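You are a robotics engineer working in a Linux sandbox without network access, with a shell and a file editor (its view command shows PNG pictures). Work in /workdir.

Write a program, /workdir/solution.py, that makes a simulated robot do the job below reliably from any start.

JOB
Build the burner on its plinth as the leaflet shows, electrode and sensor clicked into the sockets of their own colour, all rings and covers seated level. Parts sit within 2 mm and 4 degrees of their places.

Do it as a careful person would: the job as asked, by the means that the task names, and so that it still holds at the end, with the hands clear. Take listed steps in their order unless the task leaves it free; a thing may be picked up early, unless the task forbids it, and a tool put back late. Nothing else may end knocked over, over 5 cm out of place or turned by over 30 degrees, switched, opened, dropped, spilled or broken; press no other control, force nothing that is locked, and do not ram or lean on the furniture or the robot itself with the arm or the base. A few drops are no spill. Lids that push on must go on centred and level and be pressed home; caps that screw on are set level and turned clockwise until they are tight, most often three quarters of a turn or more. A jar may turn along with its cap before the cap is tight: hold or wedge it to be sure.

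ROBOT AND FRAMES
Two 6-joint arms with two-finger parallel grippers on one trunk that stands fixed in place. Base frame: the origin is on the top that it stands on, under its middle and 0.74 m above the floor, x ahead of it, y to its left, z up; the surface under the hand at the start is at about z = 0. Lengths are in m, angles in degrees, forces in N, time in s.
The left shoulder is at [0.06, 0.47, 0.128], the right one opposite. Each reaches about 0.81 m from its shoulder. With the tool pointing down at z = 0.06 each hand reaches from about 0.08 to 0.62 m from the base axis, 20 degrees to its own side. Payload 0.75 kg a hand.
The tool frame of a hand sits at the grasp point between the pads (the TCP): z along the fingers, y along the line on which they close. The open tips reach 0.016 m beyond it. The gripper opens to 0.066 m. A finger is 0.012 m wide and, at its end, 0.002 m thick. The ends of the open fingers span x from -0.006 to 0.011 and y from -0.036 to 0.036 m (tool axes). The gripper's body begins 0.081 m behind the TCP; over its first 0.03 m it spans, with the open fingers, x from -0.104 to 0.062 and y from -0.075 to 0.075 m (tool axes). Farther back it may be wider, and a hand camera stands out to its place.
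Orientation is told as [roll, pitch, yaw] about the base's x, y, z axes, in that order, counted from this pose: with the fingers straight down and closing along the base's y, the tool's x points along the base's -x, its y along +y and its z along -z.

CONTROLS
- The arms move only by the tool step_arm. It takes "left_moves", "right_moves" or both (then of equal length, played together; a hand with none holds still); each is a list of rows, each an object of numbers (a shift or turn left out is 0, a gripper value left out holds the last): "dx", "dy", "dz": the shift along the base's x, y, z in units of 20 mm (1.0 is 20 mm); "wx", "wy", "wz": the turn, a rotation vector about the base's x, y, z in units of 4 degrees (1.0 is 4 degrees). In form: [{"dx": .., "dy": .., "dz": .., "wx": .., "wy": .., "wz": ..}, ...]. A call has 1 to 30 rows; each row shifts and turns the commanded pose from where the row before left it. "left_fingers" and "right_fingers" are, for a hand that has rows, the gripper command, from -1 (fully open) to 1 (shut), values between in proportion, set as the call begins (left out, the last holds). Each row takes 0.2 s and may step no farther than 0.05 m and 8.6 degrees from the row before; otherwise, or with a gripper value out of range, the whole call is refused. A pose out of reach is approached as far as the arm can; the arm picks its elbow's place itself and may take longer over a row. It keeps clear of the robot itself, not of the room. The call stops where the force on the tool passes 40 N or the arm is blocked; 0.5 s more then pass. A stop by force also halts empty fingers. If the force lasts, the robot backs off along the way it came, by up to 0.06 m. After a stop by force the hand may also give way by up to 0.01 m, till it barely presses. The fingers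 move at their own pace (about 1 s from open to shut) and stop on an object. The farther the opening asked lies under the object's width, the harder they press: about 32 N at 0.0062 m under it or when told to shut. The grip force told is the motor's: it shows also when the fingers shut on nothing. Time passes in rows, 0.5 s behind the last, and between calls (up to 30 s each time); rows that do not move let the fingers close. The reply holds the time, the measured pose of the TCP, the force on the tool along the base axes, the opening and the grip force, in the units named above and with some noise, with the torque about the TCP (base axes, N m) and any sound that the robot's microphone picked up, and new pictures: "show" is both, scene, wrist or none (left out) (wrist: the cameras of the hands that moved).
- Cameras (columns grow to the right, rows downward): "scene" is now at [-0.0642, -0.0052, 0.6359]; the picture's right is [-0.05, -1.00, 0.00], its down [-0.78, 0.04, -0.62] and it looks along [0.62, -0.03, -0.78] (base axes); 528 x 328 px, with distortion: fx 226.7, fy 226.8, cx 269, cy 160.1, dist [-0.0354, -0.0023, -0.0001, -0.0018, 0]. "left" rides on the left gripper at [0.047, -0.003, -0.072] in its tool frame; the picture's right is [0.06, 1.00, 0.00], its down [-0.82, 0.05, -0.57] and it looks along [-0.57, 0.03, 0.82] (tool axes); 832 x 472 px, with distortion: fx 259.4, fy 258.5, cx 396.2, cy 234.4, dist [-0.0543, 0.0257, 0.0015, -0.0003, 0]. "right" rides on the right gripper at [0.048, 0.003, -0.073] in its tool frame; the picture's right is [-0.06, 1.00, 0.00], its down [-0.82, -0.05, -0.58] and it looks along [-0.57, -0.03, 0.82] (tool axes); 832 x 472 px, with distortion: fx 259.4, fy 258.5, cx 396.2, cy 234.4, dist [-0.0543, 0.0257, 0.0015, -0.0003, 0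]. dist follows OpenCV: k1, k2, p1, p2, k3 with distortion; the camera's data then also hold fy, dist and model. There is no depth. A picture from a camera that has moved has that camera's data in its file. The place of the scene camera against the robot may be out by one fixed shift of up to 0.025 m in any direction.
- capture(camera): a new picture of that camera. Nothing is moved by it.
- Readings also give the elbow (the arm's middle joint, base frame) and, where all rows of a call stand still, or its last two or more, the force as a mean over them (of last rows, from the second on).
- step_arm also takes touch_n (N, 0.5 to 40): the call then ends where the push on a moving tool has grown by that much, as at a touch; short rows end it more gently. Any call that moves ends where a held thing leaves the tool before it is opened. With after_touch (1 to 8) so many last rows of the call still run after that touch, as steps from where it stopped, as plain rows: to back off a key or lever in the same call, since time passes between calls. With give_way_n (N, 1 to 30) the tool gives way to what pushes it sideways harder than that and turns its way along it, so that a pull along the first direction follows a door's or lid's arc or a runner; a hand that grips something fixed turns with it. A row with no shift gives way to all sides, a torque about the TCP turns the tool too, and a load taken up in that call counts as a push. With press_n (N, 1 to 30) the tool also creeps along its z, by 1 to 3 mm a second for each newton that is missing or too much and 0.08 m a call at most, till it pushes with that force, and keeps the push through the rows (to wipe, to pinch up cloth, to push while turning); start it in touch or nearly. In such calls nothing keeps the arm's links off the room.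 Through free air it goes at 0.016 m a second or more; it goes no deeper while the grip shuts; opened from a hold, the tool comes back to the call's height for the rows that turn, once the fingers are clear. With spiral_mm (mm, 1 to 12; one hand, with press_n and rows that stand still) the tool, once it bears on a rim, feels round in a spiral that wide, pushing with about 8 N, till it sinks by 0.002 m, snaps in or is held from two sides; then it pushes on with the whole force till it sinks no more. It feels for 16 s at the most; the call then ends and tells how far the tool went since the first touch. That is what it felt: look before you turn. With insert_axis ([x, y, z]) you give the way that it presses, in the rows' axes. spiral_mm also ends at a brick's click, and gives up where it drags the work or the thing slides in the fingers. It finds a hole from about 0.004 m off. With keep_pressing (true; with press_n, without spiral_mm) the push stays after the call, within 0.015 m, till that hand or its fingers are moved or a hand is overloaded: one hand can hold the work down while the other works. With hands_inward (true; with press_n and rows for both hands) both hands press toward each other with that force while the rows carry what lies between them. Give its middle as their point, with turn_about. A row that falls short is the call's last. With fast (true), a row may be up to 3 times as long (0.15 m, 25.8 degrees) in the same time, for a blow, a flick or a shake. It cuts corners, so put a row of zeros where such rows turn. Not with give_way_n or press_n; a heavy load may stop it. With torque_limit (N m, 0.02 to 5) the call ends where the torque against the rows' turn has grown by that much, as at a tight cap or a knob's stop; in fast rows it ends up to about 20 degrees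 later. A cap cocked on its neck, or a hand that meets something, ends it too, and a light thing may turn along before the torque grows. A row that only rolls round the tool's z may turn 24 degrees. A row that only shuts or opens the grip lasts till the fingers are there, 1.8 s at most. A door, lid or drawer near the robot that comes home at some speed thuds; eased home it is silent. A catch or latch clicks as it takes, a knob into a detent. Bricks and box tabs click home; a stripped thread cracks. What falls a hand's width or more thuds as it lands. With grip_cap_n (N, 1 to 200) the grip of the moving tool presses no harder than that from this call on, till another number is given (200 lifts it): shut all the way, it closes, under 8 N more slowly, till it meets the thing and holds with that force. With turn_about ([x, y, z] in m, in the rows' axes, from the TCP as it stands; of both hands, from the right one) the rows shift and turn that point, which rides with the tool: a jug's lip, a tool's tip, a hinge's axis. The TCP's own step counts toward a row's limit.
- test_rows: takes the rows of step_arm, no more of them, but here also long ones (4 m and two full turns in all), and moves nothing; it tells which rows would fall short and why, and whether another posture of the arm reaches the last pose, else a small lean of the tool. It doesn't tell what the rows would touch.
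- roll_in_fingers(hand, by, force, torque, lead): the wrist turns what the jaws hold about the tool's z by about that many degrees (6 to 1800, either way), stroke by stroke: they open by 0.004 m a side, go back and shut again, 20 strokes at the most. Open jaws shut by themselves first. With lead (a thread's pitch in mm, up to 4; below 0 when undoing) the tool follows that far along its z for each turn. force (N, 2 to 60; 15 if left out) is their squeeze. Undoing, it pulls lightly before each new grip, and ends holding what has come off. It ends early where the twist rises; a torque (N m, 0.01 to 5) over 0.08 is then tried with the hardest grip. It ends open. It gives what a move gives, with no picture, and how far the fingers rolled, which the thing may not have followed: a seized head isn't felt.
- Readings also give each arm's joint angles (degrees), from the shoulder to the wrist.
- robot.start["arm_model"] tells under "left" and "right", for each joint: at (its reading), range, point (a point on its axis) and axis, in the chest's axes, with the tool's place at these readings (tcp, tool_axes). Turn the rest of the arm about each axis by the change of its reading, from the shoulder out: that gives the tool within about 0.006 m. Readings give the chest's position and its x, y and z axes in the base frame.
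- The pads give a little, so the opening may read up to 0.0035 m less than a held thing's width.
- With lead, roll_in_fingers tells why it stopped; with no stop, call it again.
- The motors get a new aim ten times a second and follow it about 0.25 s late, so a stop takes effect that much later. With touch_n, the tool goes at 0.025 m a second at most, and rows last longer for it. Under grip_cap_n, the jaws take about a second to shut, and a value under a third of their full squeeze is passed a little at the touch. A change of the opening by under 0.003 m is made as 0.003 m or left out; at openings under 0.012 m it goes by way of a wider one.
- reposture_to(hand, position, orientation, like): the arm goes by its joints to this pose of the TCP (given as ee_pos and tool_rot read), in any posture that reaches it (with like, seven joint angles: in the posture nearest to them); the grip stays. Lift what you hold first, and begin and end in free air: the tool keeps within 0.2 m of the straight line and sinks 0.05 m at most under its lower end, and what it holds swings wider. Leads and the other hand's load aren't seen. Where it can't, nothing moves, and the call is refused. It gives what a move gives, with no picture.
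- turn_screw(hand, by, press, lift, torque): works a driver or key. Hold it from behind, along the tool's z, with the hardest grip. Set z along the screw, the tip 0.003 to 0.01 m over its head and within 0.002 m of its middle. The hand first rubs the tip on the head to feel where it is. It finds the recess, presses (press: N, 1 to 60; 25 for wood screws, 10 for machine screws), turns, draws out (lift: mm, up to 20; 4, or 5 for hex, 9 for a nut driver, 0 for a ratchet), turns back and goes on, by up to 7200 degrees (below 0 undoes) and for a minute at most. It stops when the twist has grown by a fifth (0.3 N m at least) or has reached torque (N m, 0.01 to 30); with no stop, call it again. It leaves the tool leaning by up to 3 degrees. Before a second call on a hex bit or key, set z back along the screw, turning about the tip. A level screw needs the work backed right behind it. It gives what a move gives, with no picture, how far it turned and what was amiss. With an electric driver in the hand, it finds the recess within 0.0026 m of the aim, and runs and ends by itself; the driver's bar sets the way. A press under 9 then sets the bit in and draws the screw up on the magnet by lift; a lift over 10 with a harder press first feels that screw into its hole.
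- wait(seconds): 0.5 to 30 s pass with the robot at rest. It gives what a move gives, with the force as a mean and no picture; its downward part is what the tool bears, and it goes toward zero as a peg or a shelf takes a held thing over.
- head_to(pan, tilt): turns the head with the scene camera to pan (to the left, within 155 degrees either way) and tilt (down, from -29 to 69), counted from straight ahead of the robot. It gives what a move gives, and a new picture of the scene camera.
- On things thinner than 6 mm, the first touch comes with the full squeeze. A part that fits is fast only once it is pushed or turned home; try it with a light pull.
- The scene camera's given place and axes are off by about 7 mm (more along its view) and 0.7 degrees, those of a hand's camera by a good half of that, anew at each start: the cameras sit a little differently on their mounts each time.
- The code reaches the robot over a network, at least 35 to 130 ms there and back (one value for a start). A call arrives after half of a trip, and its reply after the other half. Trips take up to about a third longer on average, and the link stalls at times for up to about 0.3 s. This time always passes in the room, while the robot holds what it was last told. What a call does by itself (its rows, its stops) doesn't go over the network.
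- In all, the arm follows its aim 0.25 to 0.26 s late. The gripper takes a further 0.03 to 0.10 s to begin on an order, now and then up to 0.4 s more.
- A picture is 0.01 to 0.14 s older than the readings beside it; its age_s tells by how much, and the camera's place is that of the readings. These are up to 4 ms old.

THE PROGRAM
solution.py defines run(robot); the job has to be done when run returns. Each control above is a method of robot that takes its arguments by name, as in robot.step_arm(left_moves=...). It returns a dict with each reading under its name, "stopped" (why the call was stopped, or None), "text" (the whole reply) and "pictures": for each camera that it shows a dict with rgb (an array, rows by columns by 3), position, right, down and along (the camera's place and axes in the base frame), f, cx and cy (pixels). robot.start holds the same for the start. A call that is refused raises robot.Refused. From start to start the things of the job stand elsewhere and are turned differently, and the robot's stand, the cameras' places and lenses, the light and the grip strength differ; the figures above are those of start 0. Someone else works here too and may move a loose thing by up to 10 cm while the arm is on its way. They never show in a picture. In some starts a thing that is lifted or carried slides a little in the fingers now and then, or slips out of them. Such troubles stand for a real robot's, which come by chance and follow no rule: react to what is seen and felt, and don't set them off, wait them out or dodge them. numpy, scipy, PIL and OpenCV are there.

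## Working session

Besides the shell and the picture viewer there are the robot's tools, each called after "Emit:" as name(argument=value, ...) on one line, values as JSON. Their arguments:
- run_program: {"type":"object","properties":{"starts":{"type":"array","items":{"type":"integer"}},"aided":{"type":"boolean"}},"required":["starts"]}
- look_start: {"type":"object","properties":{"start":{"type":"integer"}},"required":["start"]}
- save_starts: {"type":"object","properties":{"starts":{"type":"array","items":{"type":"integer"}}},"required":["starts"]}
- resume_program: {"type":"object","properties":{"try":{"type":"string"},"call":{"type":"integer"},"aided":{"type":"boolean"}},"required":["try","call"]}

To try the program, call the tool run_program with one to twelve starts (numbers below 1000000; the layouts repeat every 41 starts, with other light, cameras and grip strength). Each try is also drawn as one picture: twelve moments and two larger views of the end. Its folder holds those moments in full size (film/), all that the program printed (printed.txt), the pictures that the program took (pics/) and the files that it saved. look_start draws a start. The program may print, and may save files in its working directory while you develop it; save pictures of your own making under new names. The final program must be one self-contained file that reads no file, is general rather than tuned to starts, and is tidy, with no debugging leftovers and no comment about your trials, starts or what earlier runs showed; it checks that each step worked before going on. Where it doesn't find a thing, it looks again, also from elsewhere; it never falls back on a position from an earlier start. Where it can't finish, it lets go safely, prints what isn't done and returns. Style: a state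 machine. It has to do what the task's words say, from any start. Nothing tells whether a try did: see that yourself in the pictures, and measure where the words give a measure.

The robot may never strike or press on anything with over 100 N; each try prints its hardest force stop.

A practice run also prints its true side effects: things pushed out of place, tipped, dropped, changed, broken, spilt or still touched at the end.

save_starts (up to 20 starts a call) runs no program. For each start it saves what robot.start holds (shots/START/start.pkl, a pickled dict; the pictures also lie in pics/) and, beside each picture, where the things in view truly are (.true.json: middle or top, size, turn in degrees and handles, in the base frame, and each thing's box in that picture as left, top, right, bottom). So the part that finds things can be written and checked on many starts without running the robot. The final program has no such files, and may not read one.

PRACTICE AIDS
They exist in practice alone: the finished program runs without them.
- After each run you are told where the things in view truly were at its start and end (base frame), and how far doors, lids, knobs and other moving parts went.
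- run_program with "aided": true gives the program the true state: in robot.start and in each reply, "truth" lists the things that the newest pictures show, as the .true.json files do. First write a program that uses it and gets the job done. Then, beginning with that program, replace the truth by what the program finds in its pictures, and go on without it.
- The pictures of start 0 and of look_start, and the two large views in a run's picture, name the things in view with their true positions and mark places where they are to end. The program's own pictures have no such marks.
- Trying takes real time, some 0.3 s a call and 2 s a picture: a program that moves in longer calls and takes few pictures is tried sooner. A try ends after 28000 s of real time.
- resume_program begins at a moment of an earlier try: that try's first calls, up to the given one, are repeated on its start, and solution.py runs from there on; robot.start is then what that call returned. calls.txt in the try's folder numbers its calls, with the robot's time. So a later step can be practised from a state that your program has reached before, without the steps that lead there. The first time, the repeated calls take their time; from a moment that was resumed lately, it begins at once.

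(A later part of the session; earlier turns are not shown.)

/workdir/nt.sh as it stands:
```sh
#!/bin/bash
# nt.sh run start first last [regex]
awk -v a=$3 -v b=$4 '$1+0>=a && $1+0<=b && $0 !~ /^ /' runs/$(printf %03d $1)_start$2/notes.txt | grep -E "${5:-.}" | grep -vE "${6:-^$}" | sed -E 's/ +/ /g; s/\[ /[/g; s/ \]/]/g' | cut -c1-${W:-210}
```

Emit:
run_program(starts=[108,109,110,111,112,113,114,115,116,117,118,119])

```text
start 108: the program ran to its end; ended at 730 s after 527 calls; force stops 0; side effects: none; picture: runs/034_start108/film.png
truly, at the start (base frame, m): burner plinth middle [0.305, -0.005, 0.023], turned -87.0 degrees; mixing tube middle [0.157, 0.1, 0.017], turned -107.0 degrees; spoked burner head middle [0.449, 0.309, 0.023], turned -4.0 degrees; brass flame ring middle [0.271, 0.371, 0.019], turned -35.0 degrees; black cover ring middle [0.312, -0.237, 0.019], turned 66.0 degrees; small brass crown middle [0.287, -0.387, 0.022], turned 141.0 degrees; small black cover middle [0.173, -0.216, 0.01], turned 16.0 degrees; spark electrode middle [0.435, -0.385, 0.036], turned -90.0 degrees; flame sensor middle [0.375, -0.385, 0.036], turned -90.0 degrees; burner parts board middle [0.34, -0.3, 0.012], turned -90.0 degrees; burner ring board middle [0.34, 0.26, 0.006], turned -90.0 degrees; burner leaflet middle [0.613, -0.058, 0.133], turned -88.0 degrees; teal t-shirt middle [0.245, -0.648, 0.022], its own corners (two of the hem, then the upper outer ends) [[0.268, -0.699, 0.003], [0.239, -0.644, 0.002], [0.307, -0.616, 0.001], [0.13, -0.692, 0.001]], the middle of its top edge [0.21, -0.603, 0.002], 22% lying open
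truly, at the end (base frame, m): burner plinth middle [0.305, -0.005, 0.023], turned -87.0 degrees; mixing tube middle [0.305, -0.005, 0.05], turned -78.0 degrees; spoked burner head middle [0.305, -0.005, 0.05], turned -88.0 degrees; brass flame ring middle [0.305, -0.005, 0.062], turned -89.0 degrees; black cover ring middle [0.305, -0.005, 0.07], turned 106.0 degrees; small brass crown middle [0.305, -0.004, 0.065], turned -180.0 degrees; small black cover middle [0.305, -0.004, 0.076], turned -110.0 degrees; spark electrode middle [0.303, 0.027, 0.056], turned -64.0 degrees; flame sensor middle [0.337, -0.004, 0.056], turned -39.0 degrees; burner parts board middle [0.34, -0.3, 0.012], turned -90.0 degrees; burner ring board middle [0.34, 0.26, 0.006], turned -90.0 degrees; teal t-shirt middle [0.245, -0.648, 0.022], its own corners (two of the hem, then the upper outer ends) [[0.268, -0.699, 0.003], [0.239, -0.644, 0.002], [0.307, -0.616, 0.001], [0.13, -0.692, 0.001]], the middle of its top edge [0.21, -0.603, 0.002], 22% lying open
The burner is built.

start 109: the program ran to its end; ended at 687 s after 508 calls; force stops 0; side effects: none; picture: runs/034_start109/film.png
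truly, at the start (base frame, m): burner plinth middle [0.353, -0.025, 0.023], turned -98.0 degrees; mixing tube middle [0.171, -0.025, 0.017], turned 102.0 degrees; spoked burner head middle [0.401, 0.181, 0.023], turned -17.0 degrees; brass flame ring middle [0.291, 0.363, 0.019], turned -177.0 degrees; black cover ring middle [0.406, -0.26, 0.019], turned 82.0 degrees; small brass crown middle [0.269, -0.326, 0.022], turned 171.0 degrees; small black cover middle [0.149, -0.271, 0.008], turned 97.0 degrees; spark electrode middle [0.435, -0.385, 0.036], turned -90.0 degrees; flame sensor middle [0.375, -0.385, 0.036], turned -90.0 degrees; burner parts board middle [0.34, -0.3, 0.012], turned -90.0 degrees; burner ring board middle [0.34, 0.26, 0.006], turned -90.0 degrees; burner leaflet middle [0.61, -0.026, 0.133], turned -89.0 degrees; teal t-shirt middle [0.245, -0.648, 0.022], its own corners (two of the hem, then the upper outer ends) [[0.268, -0.699, 0.003], [0.239, -0.644, 0.002], [0.307, -0.616, 0.001], [0.13, -0.692, 0.001]], the middle of its top edge [0.21, -0.603, 0.002], 22% lying open
truly, at the end (base frame, m): burner plinth middle [0.353, -0.025, 0.023], turned -98.0 degrees; mixing tube middle [0.353, -0.025, 0.05], turned 32.0 degrees; spoked burner head middle [0.354, -0.025, 0.05], turned -98.0 degrees; brass flame ring middle [0.353, -0.025, 0.062], turned 127.0 degrees; black cover ring middle [0.353, -0.025, 0.07], turned 120.0 degrees; small brass crown middle [0.353, -0.025, 0.065], turned 173.0 degrees; small black cover middle [0.353, -0.024, 0.076], turned 104.0 degrees; spark electrode middle [0.358, 0.007, 0.056], turned -36.0 degrees; flame sensor middle [0.386, -0.03, 0.056], turned -98.0 degrees; burner parts board middle [0.34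, -0.3, 0.012], turned -90.0 degrees; burner ring board middle [0.34, 0.26, 0.006], turned -90.0 degrees; teal t-shirt middle [0.245, -0.648, 0.022], its own corners (two of the hem, then the upper outer ends) [[0.268, -0.699, 0.003], [0.239, -0.644, 0.002], [0.307, -0.616, 0.001], [0.13, -0.692, 0.001]], the middle of its top edge [0.21, -0.603, 0.002], 22% lying open
The burner is built.

start 110: the program ran to its end; ended at 818 s after 623 calls; force stops 1, the hardest at 40 N; side effects: none; picture: runs/034_start110/film.png
truly, at the start (base frame, m): burner plinth middle [0.3, -0.07, 0.023], turned -90.0 degrees; mixing tube middle [0.164, -0.043, 0.017], turned -5.0 degrees; spoked burner head middle [0.379, 0.132, 0.023], turned 62.0 degrees; brass flame ring middle [0.3, 0.318, 0.019], turned -161.0 degrees; black cover ring middle [0.371, -0.29, 0.019], turned -120.0 degrees; small brass crown middle [0.215, -0.399, 0.022], turned 100.0 degrees; small black cover middle [0.172, -0.292, 0.01], turned 83.0 degrees; spark electrode middle [0.435, -0.435, 0.036], turned -90.0 degrees; flame sensor middle [0.375, -0.435, 0.036], turned -90.0 degrees; burner ring board middle [0.327, 0.209, 0.006], turned -87.0 degrees; burner leaflet middle [0.605, -0.07, 0.133], turned -90.0 degrees; burner parts board middle [0.34, -0.35, 0.012], turned -90.0 degrees
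truly, at the end (base frame, m): burner plinth middle [0.303, -0.074, 0.023], turned -90.0 degrees; mixing tube middle [0.303, -0.075, 0.05], turned -85.0 degrees; spoked burner head middle [0.303, -0.075, 0.05], turned -89.0 degrees; brass flame ring middle [0.304, -0.074, 0.062], turned 128.0 degrees; black cover ring middle [0.303, -0.075, 0.07], turned -97.0 degrees; small brass crown middle [0.302, -0.075, 0.065], turned 137.0 degrees; small black cover middle [0.303, -0.075, 0.076], turned -36.0 degrees; spark electrode middle [0.303, -0.042, 0.056], turned -27.0 degrees; flame sensor middle [0.335, -0.074, 0.056], turned -78.0 degrees; burner parts board middle [0.34, -0.35, 0.012], turned -90.0 degrees; burner ring board middle [0.327, 0.209, 0.006], turned -87.0 degrees; teal t-shirt middle [0.245, -0.698, 0.022], its own corners (two of the hem, then the upper outer ends) [[0.268, -0.749, 0.003], [0.239, -0.694, 0.002], [0.307, -0.666, 0.001], [0.13, -0.742, 0.001]], the middle of its top edge [0.21, -0.653, 0.002], 22% lying open
brass ring: it was moved
The burner is built.

start 111: the program ran to its end; ended at 1237 s after 831 calls; force stops 0; side effects: none; picture: runs/034_start111/film.png
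truly, at the start (base frame, m): burner plinth middle [0.219, -0.023, 0.023], turned 86.0 degrees; mixing tube middle [0.212, 0.155, 0.029], turned -36.0 degrees; spoked burner head middle [0.433, 0.319, 0.023], turned -142.0 degrees; brass flame ring middle [0.261, 0.398, 0.019], turned 105.0 degrees; black cover ring middle [0.405, -0.284, 0.019], turned -91.0 degrees; small brass crown middle [0.2, -0.401, 0.022], turned 28.0 degrees; small black cover middle [0.16, -0.242, 0.008], turned -147.0 degrees; spark electrode middle [0.435, -0.385, 0.036], turned -90.0 degrees; flame sensor middle [0.375, -0.385, 0.036], turned -90.0 degrees; burner parts board middle [0.34, -0.3, 0.012], turned -90.0 degrees; burner ring board middle [0.33, 0.264, 0.006], turned -86.0 degrees; burner leaflet middle [0.618, -0.015, 0.133], turned -90.0 degrees; teal t-shirt middle [0.246, -0.648, 0.022], its own corners (two of the hem, then the upper outer ends) [[0.269, -0.698, 0.003], [0.24, -0.644, 0.002], [0.307, -0.615, 0.001], [0.131, -0.692, 0.001]], the middle of its top edge [0.21, -0.603, 0.002], 22% lying open
truly, at the end (base frame, m): burner plinth middle [0.219, -0.023, 0.023], turned 86.0 degrees; mixing tube middle [0.219, -0.023, 0.05], turned -27.0 degrees; spoked burner head middle [0.219, -0.023, 0.05], turned 87.0 degrees; brass flame ring middle [0.219, -0.023, 0.062], turned 63.0 degrees; black cover ring middle [0.22, -0.023, 0.07], turned -51.0 degrees; small brass crown middle [0.219, -0.023, 0.065], turned 55.0 degrees; small black cover middle [0.219, -0.023, 0.076], turned -101.0 degrees; spark electrode middle [0.217, -0.055, 0.056], turned -19.0 degrees; flame sensor middle [0.187, -0.021, 0.056], turned 109.0 degrees; burner parts board middle [0.34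, -0.3, 0.012], turned -90.0 degrees; burner ring board middle [0.33, 0.264, 0.006], turned -86.0 degrees; teal t-shirt middle [0.246, -0.648, 0.022], its own corners (two of the hem, then the upper outer ends) [[0.269, -0.698, 0.003], [0.24, -0.644, 0.002], [0.307, -0.615, 0.001], [0.131, -0.692, 0.001]], the middle of its top edge [0.21, -0.603, 0.002], 22% lying open
flame sensor: it is not on its seat
flame sensor: it is not where it was seen
flame sensor: it does not go home
flame sensor: it is not on its seat
The burner is built.

start 112: the program ran to its end; ended at 974 s after 675 calls; force stops 0; side effects: none; picture: runs/034_start112/film.png
truly, at the start (base frame, m): burner plinth middle [0.3, -0.02, 0.023], turned -90.0 degrees; mixing tube middle [0.148, -0.03, 0.017], turned 108.0 degrees; spoked burner head middle [0.22, 0.185, 0.023], turned 166.0 degrees; brass flame ring middle [0.279, 0.402, 0.019], turned -41.0 degrees; black cover ring middle [0.357, -0.267, 0.019], turned 171.0 degrees; small brass crown middle [0.254, -0.441, 0.022], turned 11.0 degrees; small black cover middle [0.159, -0.271, 0.01], turned -15.0 degrees; spark electrode middle [0.427, -0.405, 0.036], turned -91.0 degrees; flame sensor middle [0.366, -0.404, 0.036], turned -91.0 degrees; burner ring board middle [0.332, 0.257, 0.006], turned -89.0 degrees; burner parts board middle [0.333, -0.318, 0.012], turned -91.0 degrees; teal t-shirt middle [0.246, -0.648, 0.022], its own corners (two of the hem, then the upper outer ends) [[0.269, -0.698, 0.003], [0.24, -0.644, 0.002], [0.307, -0.615, 0.001], [0.131, -0.692, 0.001]], the middle of its top edge [0.21, -0.603, 0.002], 22% lying open
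truly, at the end (base frame, m): burner plinth middle [0.3, -0.02, 0.023], turned -90.0 degrees; mixing tube middle [0.3, -0.02, 0.05], turned 48.0 degrees; spoked burner head middle [0.3, -0.02, 0.05], turned -92.0 degrees; brass flame ring middle [0.3, -0.02, 0.062], turned -121.0 degrees; black cover ring middle [0.3, -0.02, 0.07], turned 178.0 degrees; small brass crown middle [0.3, -0.02, 0.065], turned 72.0 degrees; small black cover middle [0.3, -0.02, 0.076], turned -155.0 degrees; spark electrode middle [0.301, 0.012, 0.056], turned 3.0 degrees; flame sensor middle [0.333, -0.021, 0.056], turned -81.0 degrees; burner parts board middle [0.333, -0.318, 0.012], turned -91.0 degrees; burner ring board middle [0.332, 0.257, 0.006], turned -89.0 degrees; teal t-shirt middle [0.246, -0.648, 0.022], its own corners (two of the hem, then the upper outer ends) [[0.269, -0.698, 0.003], [0.24, -0.644, 0.002], [0.307, -0.615, 0.001], [0.131, -0.692, 0.001]], the middle of its top edge [0.21, -0.603, 0.002], 22% lying open
spoked head: it was moved
spoked head: the arm was stopped on its way
black cover: it does not go home
The burner is built.

start 113: the program ran to its end; ended at 717 s after 528 calls; force stops 0; side effects: none; picture: runs/034_start113/film.png
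truly, at the start (base frame, m): burner plinth middle [0.302, -0.012, 0.023], turned -93.0 degrees; mixing tube middle [0.16, 0.112, 0.017], turned 13.0 degrees; spoked burner head middle [0.41, 0.2, 0.023], turned -50.0 degrees; brass flame ring middle [0.367, 0.368, 0.019], turned -85.0 degrees; black cover ring middle [0.393, -0.266, 0.019], turned -20.0 degrees; small brass crown middle [0.317, -0.394, 0.022], turned -91.0 degrees; small black cover middle [0.214, -0.234, 0.02], turned 23.0 degrees; spark electrode middle [0.428, -0.381, 0.036], turned -91.0 degrees; flame sensor middle [0.368, -0.38, 0.036], turned -91.0 degrees; burner leaflet middle [0.608, 0.101, 0.133], turned -90.0 degrees; burner ring board middle [0.34, 0.26, 0.006], turned -90.0 degrees; burner parts board middle [0.335, -0.294, 0.012], turned -91.0 degrees
truly, at the end (base frame, m): burner plinth middle [0.302, -0.012, 0.023], turned -93.0 degrees; mixing tube middle [0.302, -0.012, 0.05], turned 29.0 degrees; spoked burner head middle [0.302, -0.013, 0.05], turned -92.0 degrees; brass flame ring middle [0.302, -0.013, 0.062], turned -116.0 degrees; black cover ring middle [0.302, -0.012, 0.07], turned 25.0 degrees; small brass crown middle [0.302, -0.012, 0.065], turned -49.0 degrees; small black cover middle [0.302, -0.012, 0.076], turned 16.0 degrees; spark electrode middle [0.304, 0.021, 0.056], turned -33.0 degrees; flame sensor middle [0.335, -0.013, 0.056], turned -50.0 degrees; burner parts board middle [0.334, -0.294, 0.012], turned -91.0 degrees; burner ring board middle [0.34, 0.26, 0.006], turned -90.0 degrees; teal t-shirt middle [0.245, -0.648, 0.022], its own corners (two of the hem, then the upper outer ends) [[0.268, -0.699, 0.003], [0.239, -0.644, 0.002], [0.307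, -0.616, 0.001], [0.13, -0.692, 0.001]], the middle of its top edge [0.21, -0.603, 0.002], 22% lying open
The burner is built.

start 114: the program ran to its end; ended at 707 s after 539 calls; force stops 0; side effects: none; picture: runs/034_start114/film.png
truly, at the start (base frame, m): burner plinth middle [0.305, -0.015, 0.023], turned -92.0 degrees; mixing tube middle [0.216, 0.162, 0.029], turned 20.0 degrees; spoked burner head middle [0.455, 0.31, 0.023], turned 175.0 degrees; brass flame ring middle [0.27, 0.334, 0.019], turned 1.0 degrees; black cover ring middle [0.341, -0.244, 0.019], turned -13.0 degrees; small brass crown middle [0.325, -0.475, 0.01], turned 29.0 degrees; small black cover middle [0.156, -0.272, 0.008], turned 82.0 degrees; spark electrode middle [0.435, -0.385, 0.036], turned -90.0 degrees; flame sensor middle [0.375, -0.385, 0.036], turned -90.0 degrees; burner parts board middle [0.34, -0.3, 0.012], turned -90.0 degrees; burner ring board middle [0.34, 0.26, 0.006], turned -90.0 degrees; burner leaflet middle [0.609, -0.039, 0.133], turned -90.0 degrees
truly, at the end (base frame, m): burner plinth middle [0.305, -0.015, 0.023], turned -92.0 degrees; mixing tube middle [0.305, -0.015, 0.05], turned 28.0 degrees; spoked burner head middle [0.305, -0.014, 0.05], turned -92.0 degrees; brass flame ring middle [0.306, -0.014, 0.062], turned -69.0 degrees; black cover ring middle [0.305, -0.015, 0.07], turned -4.0 degrees; small brass crown middle [0.305, -0.015, 0.065], turned 42.0 degrees; small black cover middle [0.305, -0.015, 0.076], turned 110.0 degrees; spark electrode middle [0.306, 0.017, 0.056], turned -41.0 degrees; flame sensor middle [0.337, -0.016, 0.056], turned -70.0 degrees; burner parts board middle [0.34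, -0.3, 0.012], turned -90.0 degrees; burner ring board middle [0.34, 0.26, 0.006], turned -90.0 degrees; teal t-shirt middle [0.246, -0.648, 0.022], its own corners (two of the hem, then the upper outer ends) [[0.269, -0.698, 0.003], [0.24, -0.644, 0.002], [0.307, -0.615, 0.001], [0.131, -0.692, 0.001]], the middle of its top edge [0.21, -0.603, 0.002], 22% lying open
The burner is built.

start 115: the program ran to its end; ended at 706 s after 497 calls; force stops 0; side effects: none; picture: runs/034_start115/film.png
truly, at the start (base frame, m): burner plinth middle [0.327, -0.021, 0.023], turned 167.0 degrees; mixing tube middle [0.153, 0.128, 0.017], turned -31.0 degrees; spoked burner head middle [0.41, 0.2, 0.023], turned -50.0 degrees; brass flame ring middle [0.352, 0.409, 0.018], turned 174.0 degrees; black cover ring middle [0.38, -0.246, 0.019], turned 20.0 degrees; small brass crown middle [0.226, -0.426, 0.022], turned -118.0 degrees; small black cover middle [0.238, -0.271, 0.02], turned -144.0 degrees; spark electrode middle [0.435, -0.385, 0.036], turned -90.0 degrees; flame sensor middle [0.375, -0.385, 0.036], turned -90.0 degrees; burner parts board middle [0.34, -0.3, 0.012], turned -90.0 degrees; burner leaflet middle [0.61, -0.032, 0.133], turned -90.0 degrees; burner ring board middle [0.34, 0.26, 0.006], turned -90.0 degrees; teal t-shirt middle [0.245, -0.648, 0.022], its own corners (two of the hem, then the upper outer ends) [[0.268, -0.699, 0.003], [0.239, -0.644, 0.002], [0.307, -0.616, 0.001], [0.13, -0.692, 0.001]], the middle of its top edge [0.21, -0.603, 0.002], 22% lying open
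truly, at the end (base frame, m): burner plinth middle [0.327, -0.021, 0.023], turned 167.0 degrees; mixing tube middle [0.327, -0.021, 0.05], turned 10.0 degrees; spoked burner head middle [0.327, -0.021, 0.05], turned 167.0 degrees; brass flame ring middle [0.327, -0.021, 0.062], turned 79.0 degrees; black cover ring middle [0.326, -0.022, 0.07], turned 58.0 degrees; small brass crown middle [0.328, -0.021, 0.065], turned -86.0 degrees; small black cover middle [0.327, -0.022, 0.076], turned -138.0 degrees; spark electrode middle [0.359, -0.028, 0.056], turned -87.0 degrees; flame sensor middle [0.32, -0.053, 0.056], turned -53.0 degrees; burner parts board middle [0.34, -0.3, 0.012], turned -90.0 degrees; burner ring board middle [0.34, 0.26, 0.006], turned -90.0 degrees; teal t-shirt middle [0.245, -0.648, 0.022], its own corners (two of the hem, then the upper outer ends) [[0.268, -0.699, 0.003], [0.239, -0.644, 0.002], [0.307, -0.616, 0.001], [0.13, -0.692, 0.001]], the middle of its top edge [0.21, -0.603, 0.002], 22% lying open
The burner is built.

start 116: the program ran to its end; ended at 717 s after 514 calls; force stops 0; side effects: none; picture: runs/034_start116/film.png
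truly, at the start (base frame, m): burner plinth middle [0.3, -0.02, 0.023], turned -90.0 degrees; mixing tube middle [0.152, 0.089, 0.017], turned -50.0 degrees; spoked burner head middle [0.41, 0.2, 0.023], turned -50.0 degrees; brass flame ring middle [0.351, 0.407, 0.018], turned 146.0 degrees; black cover ring middle [0.38, -0.277, 0.019], turned -32.0 degrees; small brass crown middle [0.464, -0.467, 0.01], turned -81.0 degrees; small black cover middle [0.152, -0.268, 0.008], turned 161.0 degrees; spark electrode middle [0.435, -0.385, 0.036], turned -90.0 degrees; flame sensor middle [0.375, -0.385, 0.036], turned -90.0 degrees; burner parts board middle [0.34, -0.3, 0.012], turned -90.0 degrees; burner ring board middle [0.34, 0.26, 0.006], turned -90.0 degrees; teal t-shirt middle [0.246, -0.648, 0.022], its own corners (two of the hem, then the upper outer ends) [[0.269, -0.698, 0.003], [0.24, -0.644, 0.002], [0.307, -0.615, 0.001], [0.131, -0.692, 0.001]], the middle of its top edge [0.21, -0.603, 0.002], 22% lying open
truly, at the end (base frame, m): burner plinth middle [0.3, -0.02, 0.023], turned -90.0 degrees; mixing tube middle [0.3, -0.02, 0.05], turned 12.0 degrees; spoked burner head middle [0.3, -0.02, 0.05], turned -89.0 degrees; brass flame ring middle [0.3, -0.02, 0.062], turned 48.0 degrees; black cover ring middle [0.3, -0.02, 0.07], turned 11.0 degrees; small brass crown middle [0.3, -0.02, 0.065], turned 61.0 degrees; small black cover middle [0.3, -0.021, 0.076], turned -173.0 degrees; spark electrode middle [0.3, 0.013, 0.056], turned -10.0 degrees; flame sensor middle [0.332, -0.02, 0.056], turned -83.0 degrees; burner parts board middle [0.34, -0.3, 0.012], turned -90.0 degrees; burner ring board middle [0.34, 0.26, 0.006], turned -90.0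 degrees; teal t-shirt middle [0.246, -0.648, 0.022], its own corners (two of the hem, then the upper outer ends) [[0.269, -0.698, 0.003], [0.24, -0.644, 0.002], [0.307, -0.615, 0.001], [0.131, -0.692, 0.001]], the middle of its top edge [0.21, -0.603, 0.002], 22% lying open
The burner is built.

start 117: the program ran to its end; ended at 681 s after 498 calls; force stops 0; side effects: none; picture: runs/034_start117/film.png
truly, at the start (base frame, m): burner plinth middle [0.3, -0.02, 0.023], turned -90.0 degrees; mixing tube middle [0.161, 0.04, 0.017], turned -127.0 degrees; spoked burner head middle [0.41, 0.2, 0.023], turned -50.0 degrees; brass flame ring middle [0.3, 0.325, 0.019], turned -90.0 degrees; black cover ring middle [0.42, -0.24, 0.019], turned 99.0 degrees; small brass crown middle [0.313, -0.357, 0.022], turned -111.0 degrees; small black cover middle [0.284, -0.188, 0.02], turned -108.0 degrees; spark electrode middle [0.435, -0.385, 0.036], turned -90.0 degrees; flame sensor middle [0.375, -0.385, 0.036], turned -90.0 degrees; burner ring board middle [0.34, 0.26, 0.006], turned -90.0 degrees; burner parts board middle [0.34, -0.3, 0.012], turned -90.0 degrees; burner leaflet middle [0.615, 0.055, 0.133], turned -88.0 degrees
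truly, at the end (base frame, m): burner plinth middle [0.3, -0.02, 0.023], turned -90.0 degrees; mixing tube middle [0.3, -0.02, 0.05], turned 144.0 degrees; spoked burner head middle [0.3, -0.02, 0.05], turned -89.0 degrees; brass flame ring middle [0.301, -0.02, 0.062], turned -141.0 degrees; black cover ring middle [0.3, -0.02, 0.07], turned 142.0 degrees; small brass crown middle [0.301, -0.02, 0.065], turned -76.0 degrees; small black cover middle [0.301, -0.019, 0.076], turned -103.0 degrees; spark electrode middle [0.3, 0.013, 0.056], turned -11.0 degrees; flame sensor middle [0.333, -0.02, 0.056], turned -97.0 degrees; burner parts board middle [0.339, -0.3, 0.012], turned -90.0 degrees; burner ring board middle [0.34, 0.26, 0.006], turned -90.0 degrees; teal t-shirt middle [0.246, -0.648, 0.022], its own corners (two of the hem, then the upper outer ends) [[0.269, -0.698, 0.003], [0.24, -0.644, 0.002], [0.307, -0.615, 0.001], [0.131, -0.692, 0.001]], the middle of its top edge [0.21, -0.603, 0.002], 22% lying open
The burner is built.

start 118: the program ran to its end; ended at 709 s after 523 calls; force stops 0; side effects: none; picture: runs/034_start118/film.png
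truly, at the start (base frame, m): burner plinth middle [0.3, -0.02, 0.023], turned -90.0 degrees; mixing tube middle [0.172, 0.128, 0.017], turned -83.0 degrees; spoked burner head middle [0.34, 0.19, 0.023], turned 79.0 degrees; brass flame ring middle [0.31, 0.423, 0.016], turned -107.0 degrees; black cover ring middle [0.391, -0.225, 0.019], turned -90.0 degrees; small brass crown middle [0.212, -0.402, 0.022], turned -173.0 degrees; small black cover middle [0.221, -0.241, 0.02], turned 0.0 degrees; spark electrode middle [0.42, -0.371, 0.036], turned -90.0 degrees; flame sensor middle [0.36, -0.37, 0.036], turned -90.0 degrees; burner parts board middle [0.325, -0.285, 0.012], turned -90.0 degrees; burner ring board middle [0.34, 0.26, 0.006], turned -90.0 degrees; burner leaflet middle [0.612, -0.04, 0.133], turned -90.0 degrees
truly, at the end (base frame, m): burner plinth middle [0.3, -0.02, 0.023], turned -90.0 degrees; mixing tube middle [0.3, -0.02, 0.05], turned -62.0 degrees; spoked burner head middle [0.301, -0.02, 0.05], turned -89.0 degrees; brass flame ring middle [0.301, -0.02, 0.062], turned 177.0 degrees; black cover ring middle [0.3, -0.02, 0.07], turned -53.0 degrees; small brass crown middle [0.301, -0.02, 0.065], turned -148.0 degrees; small black cover middle [0.301, -0.021, 0.076], turned 1.0 degrees; spark electrode middle [0.3, 0.013, 0.056], turned -40.0 degrees; flame sensor middle [0.333, -0.02, 0.056], turned -43.0 degrees; burner parts board middle [0.325, -0.285, 0.012], turned -91.0 degrees; burner ring board middle [0.34, 0.26, 0.006], turned -90.0 degrees; teal t-shirt middle [0.245, -0.648, 0.022], its own corners (two of the hem, then the upper outer ends) [[0.268, -0.699, 0.003], [0.239, -0.644, 0.002], [0.307, -0.616, 0.001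], [0.13, -0.692, 0.001]], the middle of its top edge [0.21, -0.603, 0.002], 22% lying open
The burner is built.

start 119: the program ran to its end; ended at 796 s after 591 calls; force stops 0; side effects: none; picture: runs/034_start119/film.png
truly, at the start (base frame, m): burner plinth middle [0.352, -0.021, 0.023], turned 80.0 degrees; mixing tube middle [0.228, 0.134, 0.029], turned -48.0 degrees; spoked burner head middle [0.41, 0.2, 0.023], turned -50.0 degrees; brass flame ring middle [0.329, 0.412, 0.018], turned 40.0 degrees; black cover ring middle [0.374, -0.24, 0.019], turned -13.0 degrees; small brass crown middle [0.321, -0.42, 0.022], turned 148.0 degrees; small black cover middle [0.214, -0.264, 0.02], turned -131.0 degrees; spark electrode middle [0.435, -0.385, 0.036], turned -90.0 degrees; flame sensor middle [0.375, -0.385, 0.036], turned -90.0 degrees; burner parts board middle [0.34, -0.3, 0.012], turned -90.0 degrees; burner ring board middle [0.34, 0.26, 0.006], turned -90.0 degrees; burner leaflet middle [0.617, -0.045, 0.133], turned -90.0 degrees
truly, at the end (base frame, m): burner plinth middle [0.352, -0.021, 0.023], turned 81.0 degrees; mixing tube middle [0.352, -0.021, 0.05], turned -38.0 degrees; spoked burner head middle [0.352, -0.022, 0.05], turned 80.0 degrees; brass flame ring middle [0.352, -0.022, 0.062], turned 36.0 degrees; black cover ring middle [0.351, -0.022, 0.07], turned -14.0 degrees; small brass crown middle [0.353, -0.021, 0.065], turned -111.0 degrees; small black cover middle [0.352, -0.022, 0.076], turned -136.0 degrees; spark electrode middle [0.347, -0.054, 0.056], turned -48.0 degrees; flame sensor middle [0.32, -0.016, 0.056], turned -80.0 degrees; burner parts board middle [0.34, -0.3, 0.012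], turned -90.0 degrees; burner ring board middle [0.34, 0.26, 0.006], turned -90.0 degrees; teal t-shirt middle [0.245, -0.648, 0.022], its own corners (two of the hem, then the upper outer ends) [[0.268, -0.699, 0.003], [0.239, -0.644, 0.002], [0.307, -0.616, 0.001], [0.13, -0.692, 0.001]], the middle of its top edge [0.21, -0.603, 0.002], 22% lying open
brass ring: it is not between the fingers
The burner is built.
```

```bash
cd /workdir; grep -n -E 'SETBACK|!!' runs/034_start11{0,1,2,9}/notes.txt | cut -c1-220; grep -c ADOPTED runs/034_*/notes.txt
```

```text
runs/034_start110/notes.txt:309:300 422.7 !! stopped in row 1 (left hand): the force on the tool passed its limit at 40 N (the readings are from after the stop); the commanded pose is now the measured one []
runs/034_start110/notes.txt:380:380 523.3 SETBACK it was moved
runs/034_start111/notes.txt:195:181 280.2 SETBACK it is not on its seat
runs/034_start111/notes.txt:225:224 360.6 SETBACK it is not where it was seen
runs/034_start111/notes.txt:307:354 592.4 SETBACK it does not go home
runs/034_start111/notes.txt:344:385 629.3 SETBACK it is not on its seat
runs/034_start112/notes.txt:285:278 416.2 SETBACK it was moved
runs/034_start112/notes.txt:321:328 507.7 !! stopped in row 10 (left hand): the held thing left the tool; the commanded pose is now the measured one []
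runs/034_start112/notes.txt:322:328 507.7 SETBACK the arm was stopped on its way
runs/034_start112/notes.txt:585:643 935.9 SETBACK it does not go home
runs/034_start119/notes.txt:340:346 482.1 !! stopped in row 7 (left hand): the held thing left the tool; the commanded pose is now the measured one []
runs/034_start119/notes.txt:341:347 482.9 SETBACK it is not between the fingers
runs/034_start108/notes.txt:4
runs/034_start109/notes.txt:3
runs/034_start110/notes.txt:4
runs/034_start111/notes.txt:7
runs/034_start112/notes.txt:3
runs/034_start113/notes.txt:3
runs/034_start114/notes.txt:3
runs/034_start115/notes.txt:2
runs/034_start116/notes.txt:2
runs/034_start117/notes.txt:3
runs/034_start118/notes.txt:2
runs/034_start119/notes.txt:4
```

```bash
cd /workdir; ./nt.sh 34 110 255 345 . 'swing|plans|seats'
```

```text
259 373.8 last look 0.6 0.61 [0.92 0.26] [-0. 0. 0.2][0.21 0.16 0.05]
262 377.1 hover -0.7 1 drag 1.36
262 377.1 reach [0.5 -0.2 0.7][0.09 -0.16 0.03] landing [-0.172 0.538 -2.012]
263 378.1 grip 0 0.0166
263 378.1 == lift spoked head
266 382.1 hold 0.48 450 [0.7 -0.1 -1.4][-0.05 0.04 0.] slid 0.5 [0.8 -0.1 -1.5][0.05 0.14 0.02] 
266 382.1 == bring spoked head
269 390.3 hold 0.51 451 [0.9 -0.1 -1.5][0.01 0.03 0.19] slid 0.52 [1. -0.1 -1.6][0.09 0.09 0.17] 
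269 390.3 plinth 0.52 210 [0.3 -0.3 0.1][0.1 -0.16 0.]
269 390.3 == align spoked head
275 397.8 hover 1.1 4 drag 1.93
277 399.3 hold 0.52 450 [0.9 -0.1 -1.4][0.03 0.04 0.08] slid 0.52 [0.9 -0.1 -1.5][0.02 -0.08 0.06] 
277 399.3 plinth 0.42 254 [-0.1 -0. 0.2][-0.36 0.05 0.07]
283 405.0 steer (2.2, 0.3) 34 (3.2, 0.8) 4 (2.1, 0.7) 4 (1.6, 0.2) 4 (2.4, 0.7) 34 (1.1, 0.5) 4 (0.9, 0.4) [-0.7 0.6 -0.][0.44 0.15 -0.28]
284 405.8 hold 0.53 450 [0.8 -0.1 -1.4][-0.01 0.03 -0.] slid 0.54 [0.8 -0.1 -1.5][0.02 -0.08 -0.02] 
284 405.8 plinth 0.51 183 [-0. -0.2 -0.2][0.16 0.23 -0.16]
284 405.8 steer (0.4, 0.7) [-0.4 0.1 -0.][0.58 0.42 -0.52]
285 407.6 hold 0.52 450 [0.8 -0.1 -1.4][0.01 0.04 -0.03] slid 0.53 [0.8 -0.1 -1.6][0.08 -0.03 -0.05] 
285 407.6 plinth 0.46 271 [0. 0.1 0.][-0.1 -0.14 0.1]
285 407.6 aligned [1.6 1.2 37.8][0.81 -1.9 0.45]
285 407.6 == insert spoked head
290 413.3 slide (38, 1.9) (36, 1.3) (31, 0.5) (28, 3.4) (23, 2.5) (20, 1.8)
290 413.3 dipped [1.7 0.5 20.][0.28 -1.17 0.58] [1.5 -4. 4.3]
291 414.0 sink [0.02] [0.8 -2.2 3.6]
291 414.0 sunk [1.5 0.5 19.7][0.24 -1.11 0.59]
292 414.8 hold 0.54 448 [0.9 -0.1 -1.4][-0.03 0.07 0.05] slid 0.55 [0.9 -0.1 -1.4][-0.03 0.03 0.04] 
292 414.8 plinth 0.5 262 [-0.1 0.1 -0.2][0.04 0.12 0.02]
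292 414.8 in [1.3 0.5 19.5][0.39 -1.1 0.5]
293 416.4 stir 1 0.55
294 417.3 heard ['heard: pop, pop'] 0
294 417.3 sink [0.06] [-0.4 -2.3 4.9]
294 417.3 sunk [2.9 1.6 14.1][0.68 -1.09 0.69]
295 418.1 heard ['heard: snap, snap'] 2
295 418.1 hold 0.25 392 [1.5 -0.1 -0.2][0.05 -0.08 0.96] slid 0.51 [1. -0.1 -1.7][-0.09 0.47 -0.92] ADOPTED
295 418.1 plinth 0.55 216 [1.8 -1.6 0.2][0.07 0.02 0.12]
295 418.1 in [0.4 0.8 12.1][1.08 -0.95 1.54]
298 421.3 heard ['heard: pop'] 1
299 422.1 heard ['heard: pop'] 0
300 422.7 !! stopped in row 1 (left hand): the force on the tool passed its limit at 40 N (the readings are from after the stop); the commanded pose is now the measured one []
302 424.2 stir 7 0.37
304 427.5 sink [0.42, 0.2] [-3.1 8.1 8.9]
304 427.5 sunk [0.1 1.7 4.1][0.92 -0.19 0.98]
305 428.3 hold 0.51 366 [-0. 0.1 0.][-0.28 -0.32 1.59] slid 0.51 [-0.1 0.1 -0.1][-0.29 -0.53 1.59] 
305 428.3 plinth 0.55 174 [1.1 -3.1 -0.2][-0.19 0.12 0.32]
305 428.3 in [-1.6 -0.4 4.5][1.01 -0.42 -0.94]
308 431.4 stir 3 0.43
309 432.4 sink [0.01] [4.2 -7.8 18.2]
309 432.4 sunk [-1.6 -0.2 0.9][0.64 -0.32 -0.45]
310 433.1 hold 0.32 371 [-0.2 -0.2 -0.5][0.71 1.03 1.04] slid 0.51 [-0.1 0. -0.2][0.39 -0.42 1.63] ADOPTED
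310 433.1 plinth 0.47 226 [0.4 0.1 0.7][-0.06 -0.31 -0.06]
310 433.1 in [-1.5 -0.6 -0.3][-0.22 0.16 -0.43]
310 433.1 == centre spoked head
310 433.1 == release spoked head
311 434.9 relaxed [-1.4 -0.5 -0.1][-0.18 0.11 -0.44] [-0.7 -0.2 0.4]
312 435.9 grip 0.030700000000000005 0.0305
312 435.9 let go [-1.5 -0.9 -0.1][-0.23 0.16 -0.45] [-0.5 0.6 -0.3]
314 438.9 == verify spoked head
320 446.4 plinth 0.6 600 [-0.4 1.1 -0.8][0.26 0.18 0.05]
320 446.4 verify 0.56 [0.84 0.22] [0.4 0.7 0.2][0.1 -0.02 -0.22] level 0.56 [0.374 0.721 0.17]
320 446.4 == choose spoked head
320 446.4 == latch spoked head
327 459.5 hover -6.7 0 drag 1.31
327 459.5 reach [1. 0.3 6.7][0.7 -0.69 0.09] landing [1.001 0.327 6.667]
330 463.1 hover -0.2 1 drag 1.15
330 463.1 reach [-0.4 0.1 0.2][0.1 -0.16 0.07] landing [-0.92 -0.373 -4.876]
331 463.9 steer (0.2, 0.1) [-0.2 -0. 0.][0.13 -0.07 -0.02]
332 465.0 grip 0 0.0012
333 466.0 pressed [0.5 0.4 -0.5][-0.04 -0.07 -0.01] [6. 9.4 5.2]
334 466.9 pressed [0.5 0.3 -0.5][0.07 -0. 0.] [7.8 11.4 10.5]
335 467.9 pressed [0.4 0.3 -0.5][0.05 0.01 0.] [8.9 10.9 12.6]
336 468.9 pressed [0.2 -0. -0.6][0.02 0.03 0.] [8.4 11.4 16.8]
337 469.9 pressed [-0.1 -0.4 -0.6][-0.01 0.05 0.01] [-1.7 -4. 11.7]
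338 470.8 pressed [0. -0.5 -0.7][-0.06 0.02 0.01] [-1. -1.2 15.2]
339 471.8 heard ['heard: snap'] 1
339 471.8 pressed [0. -0.2 -1.9][-0. 0.04 0.01] [1.9 2.2 18.9]
341 473.6 grip 0.018000000000000002 0.0182
```

```bash
cd /workdir; ./nt.sh 34 111 135 440 . 'swing|seats|search|fixtures|grip '
```

```text
136 217.0 == choose spark electrode
136 217.0 == inspect flame sensor
136 217.0 plans [(1.1, 'right', 6, 24), (1.2, 'right', 6, 24), (1.2, 'right', 6, 24), (1.3, 'right', 12, 24)]
142 226.3 inspect 0.48 [0.6 0.61] [-0.298 0.833 -1.53] [0.379 -0.382 0.011] 0.5
142 226.3 == grasp flame sensor
142 226.3 plans [(1.1, 'right', 6, 24), (1.1, 'right', 6, 24), (1.2, 'right', 6, 24), (1.3, 'right', 12, 24)]
147 233.4 last look 0.5 0.51 [0.65 0.58] [1. -0.1 0.4][-0.27 -1.14 -0.]
149 236.6 hover -0.5 0 drag 1.05
149 236.6 reach [1.3 0.3 0.5][-0.05 -0.03 0.04] landing [1.259 0.274 0.462]
150 237.8 == lift flame sensor
153 242.1 hold 0.21 65 [-0. -0. -1.4][-0. 0.05 -0.] slid 0.43 [-0. -0. -3.1][0.04 0.05 0.] ADOPTED
153 242.1 == bring flame sensor
156 249.1 hold 0.5 66 [-0. 0. -0.1][-0. 0.01 0.] slid 0.51 [0. 0. -0.1][-0. -0.03 -0.] 
156 249.1 plinth 0.61 613 [0.3 -0.1 0.1][0.04 -0.1 -0.04]
156 249.1 == align flame sensor
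159 253.4 hover -0.8 1 drag 1.25
161 255.1 hold 0.44 66 [-0. 0. 0.][0.04 0.03 -0.] slid 0.45 [-0. 0. 0.1][-0.01 0.09 0.] 
161 255.1 plinth 0.55 431 [-0.4 0.2 0.3][0.03 0.08 -0.03]
164 257.8 steer (3.0, 0.2) 34 (1.5, 0.3) 34 (1.6, 0.7) 34 (0.3, 0.5) [-0.3 0. -0.][-0.53 0.26 0.21]
165 258.6 hold 0.4 65 [-0. -0. 0.][0.13 0.06 0.] slid 0.4 [0. -0. -0.][0.12 0. 0.] 
165 258.6 plinth 0.54 525 [0.1 0. 0.][-0.06 -0.02 0.]
165 258.6 steer (0.6, 0.4) [-0.2 0.6 -0.][-0.5 0.24 0.19]
166 259.7 hold 0.42 65 [-0. -0. -0.][0.14 0.03 0.] slid 0.43 [0. -0. -0.1][0.14 -0.02 0.] 
166 259.7 plinth 0.55 517 [0.1 -0. 0.][0.02 -0.01 -0.03]
166 259.7 aligned [0.8 -0.6 15.5][-0.41 -1.39 -0.18]
166 259.7 == insert flame sensor
169 264.2 sink [0.89, 0.71, 0.09] [-1.7 -2.6 6.5]
169 264.2 sunk [-0.4 0. 1.6][-0.05 -0.09 -0.26]
170 265.0 hold 0.45 54 [-0. 0.1 -0.1][0.16 0.01 -0.] slid 0.47 [0. 0.1 -0.2][0.16 -0.04 -0.] 
170 265.0 plinth 0.53 453 [0.1 -0.1 0.2][-0.02 0.01 -0.07]
170 265.0 in [-0.5 0.2 1.5][-0.05 -0.13 -0.19]
170 265.0 == centre flame sensor
170 265.0 == release flame sensor
171 266.3 relaxed [-0.4 0.3 1.4][-0.01 -0.18 -0.16] [4.4 11.6 5.]
172 268.1 let go [0.1 0.1 1.5][-0.06 -0.33 -0.18] [1.7 5.3 0.4]
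174 271.8 == verify flame sensor
178 277.1 allows right hand would fall short: row 5, 6, 7 (row 5: the arm would meet the robot's body; short by 0.003 m and 3.0 degrees; no clear posture reaches the last pose from here; it does with the tool t
181 280.2 plinth 0.65 931 [-0.2 -0.2 -0.7][-0.05 -0.01 0.17]
181 280.2 verify 0.2 [0.94 0.3] [0.3 0.2 1.][-0.26 -0.33 -0.01] level 0.46 [0.21 0.354 0.866]
181 280.2 SETBACK it is not on its seat
181 280.2 == survey flame sensor
209 312.2 find plinth 0.61 [0. 0.1 -0.4][0.06 -0.16 -0.08]
209 312.2 track down flame sensor 0 [382. -382.] 0.17*0.6 [192. -34.] 0.09*1 [190. -19.] 0.09*1 [386. 302.] 0.06*1 [370. 294.] 0.06*1
209 312.2 == choose flame sensor
209 312.2 == inspect flame sensor
209 312.2 plans [(1.9, 'right', 0, 24), (2.0, 'right', 0, 24), (2.1, 'right', 0, 24), (2.3, 'right', 0, 24)]
224 360.6 inspect 0.09 [1.25 0.37] [-7.762 7.62 -11.631] [0.397 -0.374 0.016] 84.5
224 360.6 SETBACK it is not where it was seen
224 360.6 == survey flame sensor
277 446.2 find plinth 0.58 [0. 0.1 -0.2][0.11 -0.17 0.05]
277 446.2 track down flame sensor 0 [382. -382.] 0.17*0.6 [192. -36.] 0.10*1 [372. 294.] 0.06*1 [145. -77.] 0.06*1 [349. 302.] 0.05*1
277 446.2 == choose flame sensor
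277 446.2 == inspect flame sensor
277 446.2 plans [(17.8, 'right', 0, 16), (18.9, 'left', 12, 24), (19.2, 'right', 6, 24), (19.2, 'right', 12, 19)]
281 481.2 allows right hand would fall short: row 6, 7 (row 6: the arm would meet the robot's body; short by 0.008 m and 6.0 degrees; no clear posture reaches the last pose from here; it does with the tool turn
293 499.1 inspect 0.31 [0.69 0.33] [-1.981 17.01 17.129] [0.189 -0.019 0.034] 1.2
293 499.1 == grasp flame sensor
293 499.1 plans [(0.9, 'right', 12, 24), (1.0, 'right', 6, 24), (1.0, 'right', 12, 24), (1.0, 'left', 12, 24)]
298 535.7 last look 0.46 0.53 [0.67 0.34] [0.2 0.2 0.1][0.4 -0.31 -0.01]
300 538.9 hover -1.2 0 drag 1.25
300 538.9 reach [0.5 1.5 1.2][0.3 -0.29 0.28] landing [0.465 1.46 1.199]
301 539.9 == lift flame sensor
304 543.7 hold 0.38 68 [-0. 0.1 -1.][0.1 -0.03 0.] slid 0.5 [-1. 0.1 -0.1][0. 0. 0.] 
304 543.7 == bring flame sensor
307 547.9 hold 0.44 68 [-0. 0.1 -1.][0.11 -0.07 0.] slid 0.46 [0. 0.1 -1.1][0.09 -0.13 0.] 
307 547.9 plinth 0.6 580 [0.2 -0.3 0.3][-0.05 -0.1 -0.04]
307 547.9 == align flame sensor
310 552.3 hover 0.5 1 drag 1.32
312 553.9 hold 0.37 69 [-0. 0.1 -0.9][0.16 0.02 -0.] slid 0.37 [-0. 0.1 -0.9][0.16 0.02 -0.] 
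312 553.9 plinth 0.55 507 [-0.1 0.1 0.][0.06 0.07 -0.]
314 555.7 steer (1.2, 0.4) 34 (1.6, 0.4) 0 (0.3, 0.4) [-0.1 0.3 -0.][-0.56 -0.08 -0.01]
315 556.5 hold 0.38 68 [-0. 0.1 -0.9][0.06 0.01 0.] slid 0.39 [0. 0.1 -0.9][0.07 -0.07 0.] 
315 556.5 plinth 0.54 500 [-0.1 0.1 0.1][0.05 0.03 0.01]
315 556.5 aligned [1.1 -0.9 16.8][-0.21 -1.47 -0.01]
315 556.5 == insert flame sensor
317 559.9 sink [0.8, 0.1] [-4.3 -9.4 8.4]
317 559.9 sunk [1.9 -1.9 9.4][-0.07 -1.16 -0.31]
318 560.6 hold 0.32 60 [-0. 0. -0.9][0.04 0.01 0.] slid 0.5 [-1. 0. -0.1][-0.01 -0.02 -0.] ADOPTED
318 560.6 plinth 0.54 472 [-0.1 -0.2 -0.1][-0.05 -0.04 -0.01]
318 560.6 in [2.5 -1.2 8.8][0.03 -1.15 -0.3]
331 571.4 stir 13 0.36
332 572.4 sink [-0.01] [2.5 3.1 14.4]
332 572.4 sunk [5.9 -0.5 7.4][0.6 -1.65 -1.14]
333 573.2 hold 0.51 59 [-0. -0. -1.5][-0.04 0.08 -0.] slid 0.51 [-0. -0. -1.5][-0.04 0.05 -0.] 
333 573.2 plinth 0.55 461 [0.3 0.5 -0.][0.08 -0.01 0.02]
333 573.2 in [5.5 -0.3 8.9][0.58 -1.54 -1.18]
348 585.5 stir failed 0.27
349 586.4 sink [0.03] [-0.2 -0.9 11.7]
349 586.4 sunk [7.4 2.1 6.9][1.21 -1.84 -1.28]
350 587.2 hold 0.22 59 [0. -0. 0.5][-0.02 -0.03 -0.] slid 0.48 [0. -0. -3.7][0.02 3. 0.] ADOPTED
350 587.2 plinth 0.51 449 [-0.2 -0.2 0.2][-0.08 -0.02 -0.02]
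350 587.2 in [7.1 0.9 8.7][-1.41 -0.71 -1.29]
350 587.2 == withdraw flame sensor
354 592.4 hold 0.54 70 [-0. -0. 0.1][0.03 0.04 -0.] slid 0.54 [-0. -0. 0.1][0.03 0.04 -0.] 
354 592.4 plinth 0.64 448 [0.5 -0.3 -0.4][-0.04 -0.11 -0.01]
354 592.4 SETBACK it does not go home
354 592.4 == bring flame sensor
357 595.3 hold 0.52 69 [-0. 0. 0.][-0.03 0.06 -0.] slid 0.53 [-0. 0. 0.1][-0.03 0.09 -0.] 
357 595.3 plinth 0.64 540 [-0.2 0.2 0.1][0.11 -0.02 0.06]
357 595.3 == align flame sensor
360 599.6 hover -0.6 1 drag 1.32
362 601.3 hold 0.48 68 [-0. 0.1 0.1][-0.15 0.05 0.] slid 0.48 [-0. 0.1 0.1][-0.15 0.05 0.] 
362 601.3 plinth 0.58 446 [-0.1 0.3 0.5][-0.04 -0.1 0.03]
364 603.1 steer (3.2, 0.1) 34 (0.5, 0.6) 5 (0.7, 0.4) [-0.2 -0.7 -0.][-0.37 0.11 1.98]
365 603.9 hold 0.45 70 [-0. -0.1 0.1][0.02 0.04 -0.] slid 0.45 [-0. -0.1 0.1][0.02 0.04 -0.] 
365 603.9 plinth 0.58 491 [0. -0.1 -0.2][-0.06 -0.01 -0.11]
365 603.9 aligned [2.2 -0.5 15.6][-0.35 -1.45 -1.91]
365 603.9 == insert flame sensor
367 607.2 sink [0.9, 0.05] [-4.1 -9.6 8.9]
367 607.2 sunk [1.7 0.6 8.][-0.02 -0.68 -2.06]
368 608.0 hold 0.45 59 [0. -0.1 0.][-0.05 -0.02 0.] slid 0.45 [0. -0.1 0.][-0.05 -0.02 0.] 
368 608.0 plinth 0.57 427 [-0.2 0. -0.2][0. 0. 0.09]
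368 608.0 in [1.6 0.4 8.2][0.04 -0.6 -2.14]
372 611.7 stir 4 0.72
373 612.7 sink [0.27] [-1.3 1.2 6.3]
373 612.7 sunk [-0.3 1.7 -0.][0.59 0.43 -2.25]
374 613.5 hold 0.51 55 [0. -0.1 -0.1][-0.06 -0.02 -0.] slid 0.51 [-0. -0. -0.1][-0.05 0.01 -0.] 
374 613.5 plinth 0.51 449 [0.1 0.1 0.3][0.01 0.04 -0.04]
374 613.5 in [-0.4 1.8 -0.2][0.56 0.48 -2.2]
374 613.5 == centre flame sensor
374 613.5 == release flame sensor
375 614.7 relaxed [-0.4 1.9 -0.2][0.55 0.49 -2.24] [5.8 12.1 4.5]
376 616.5 let go [-0.2 1.8 -0.2][0.53 0.45 -2.25] [1.6 3.8 1.4]
378 620.1 == verify flame sensor
382 626.2 allows right hand would fall short: row 5, 6, 7 (row 5: the arm would meet the robot's body; short by 0.003 m and 3.0 degrees; no clear posture reaches the last pose from here; it does with the tool t
385 629.3 plinth 0.63 1106 [-0. -0.1 -0.5][0.01 0.04 0.05]
385 629.3 verify 0.14 [0.89 0.28] [0.4 0.2 1.2][-0.12 -0.62 -0.] level 0.46 [0.162 0.26 0.994]
385 629.3 SETBACK it is not on its seat
385 629.3 == survey flame sensor
437 684.8 find plinth 0.57 [-0.2 -0.2 -0.4][0.1 -0.06 -0.03]
437 684.8 track down flame sensor 1 [382. -382.] 0.17*0.6 [192. -36.] 0.10*1 [386. 300.] 0.06*1 [370. 294.] 0.06*1 [152. 55.] 0.06*1
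437 684.8 == choose flame sensor
437 684.8 == inspect flame sensor
437 684.8 plans [(1.0, 'left', 12, 24), (1.1, 'left', 18, 24), (1.1, 'right', 12, 24), (1.2, 'right', 6, 24)]
440 716.9 allows left hand would fall short: row 15, 16, 17, 18 (row 15: the arm would meet the robot's body; short by 0.026 m and 3.0 degrees; no clear posture reaches the last pose from here; it does with the
```

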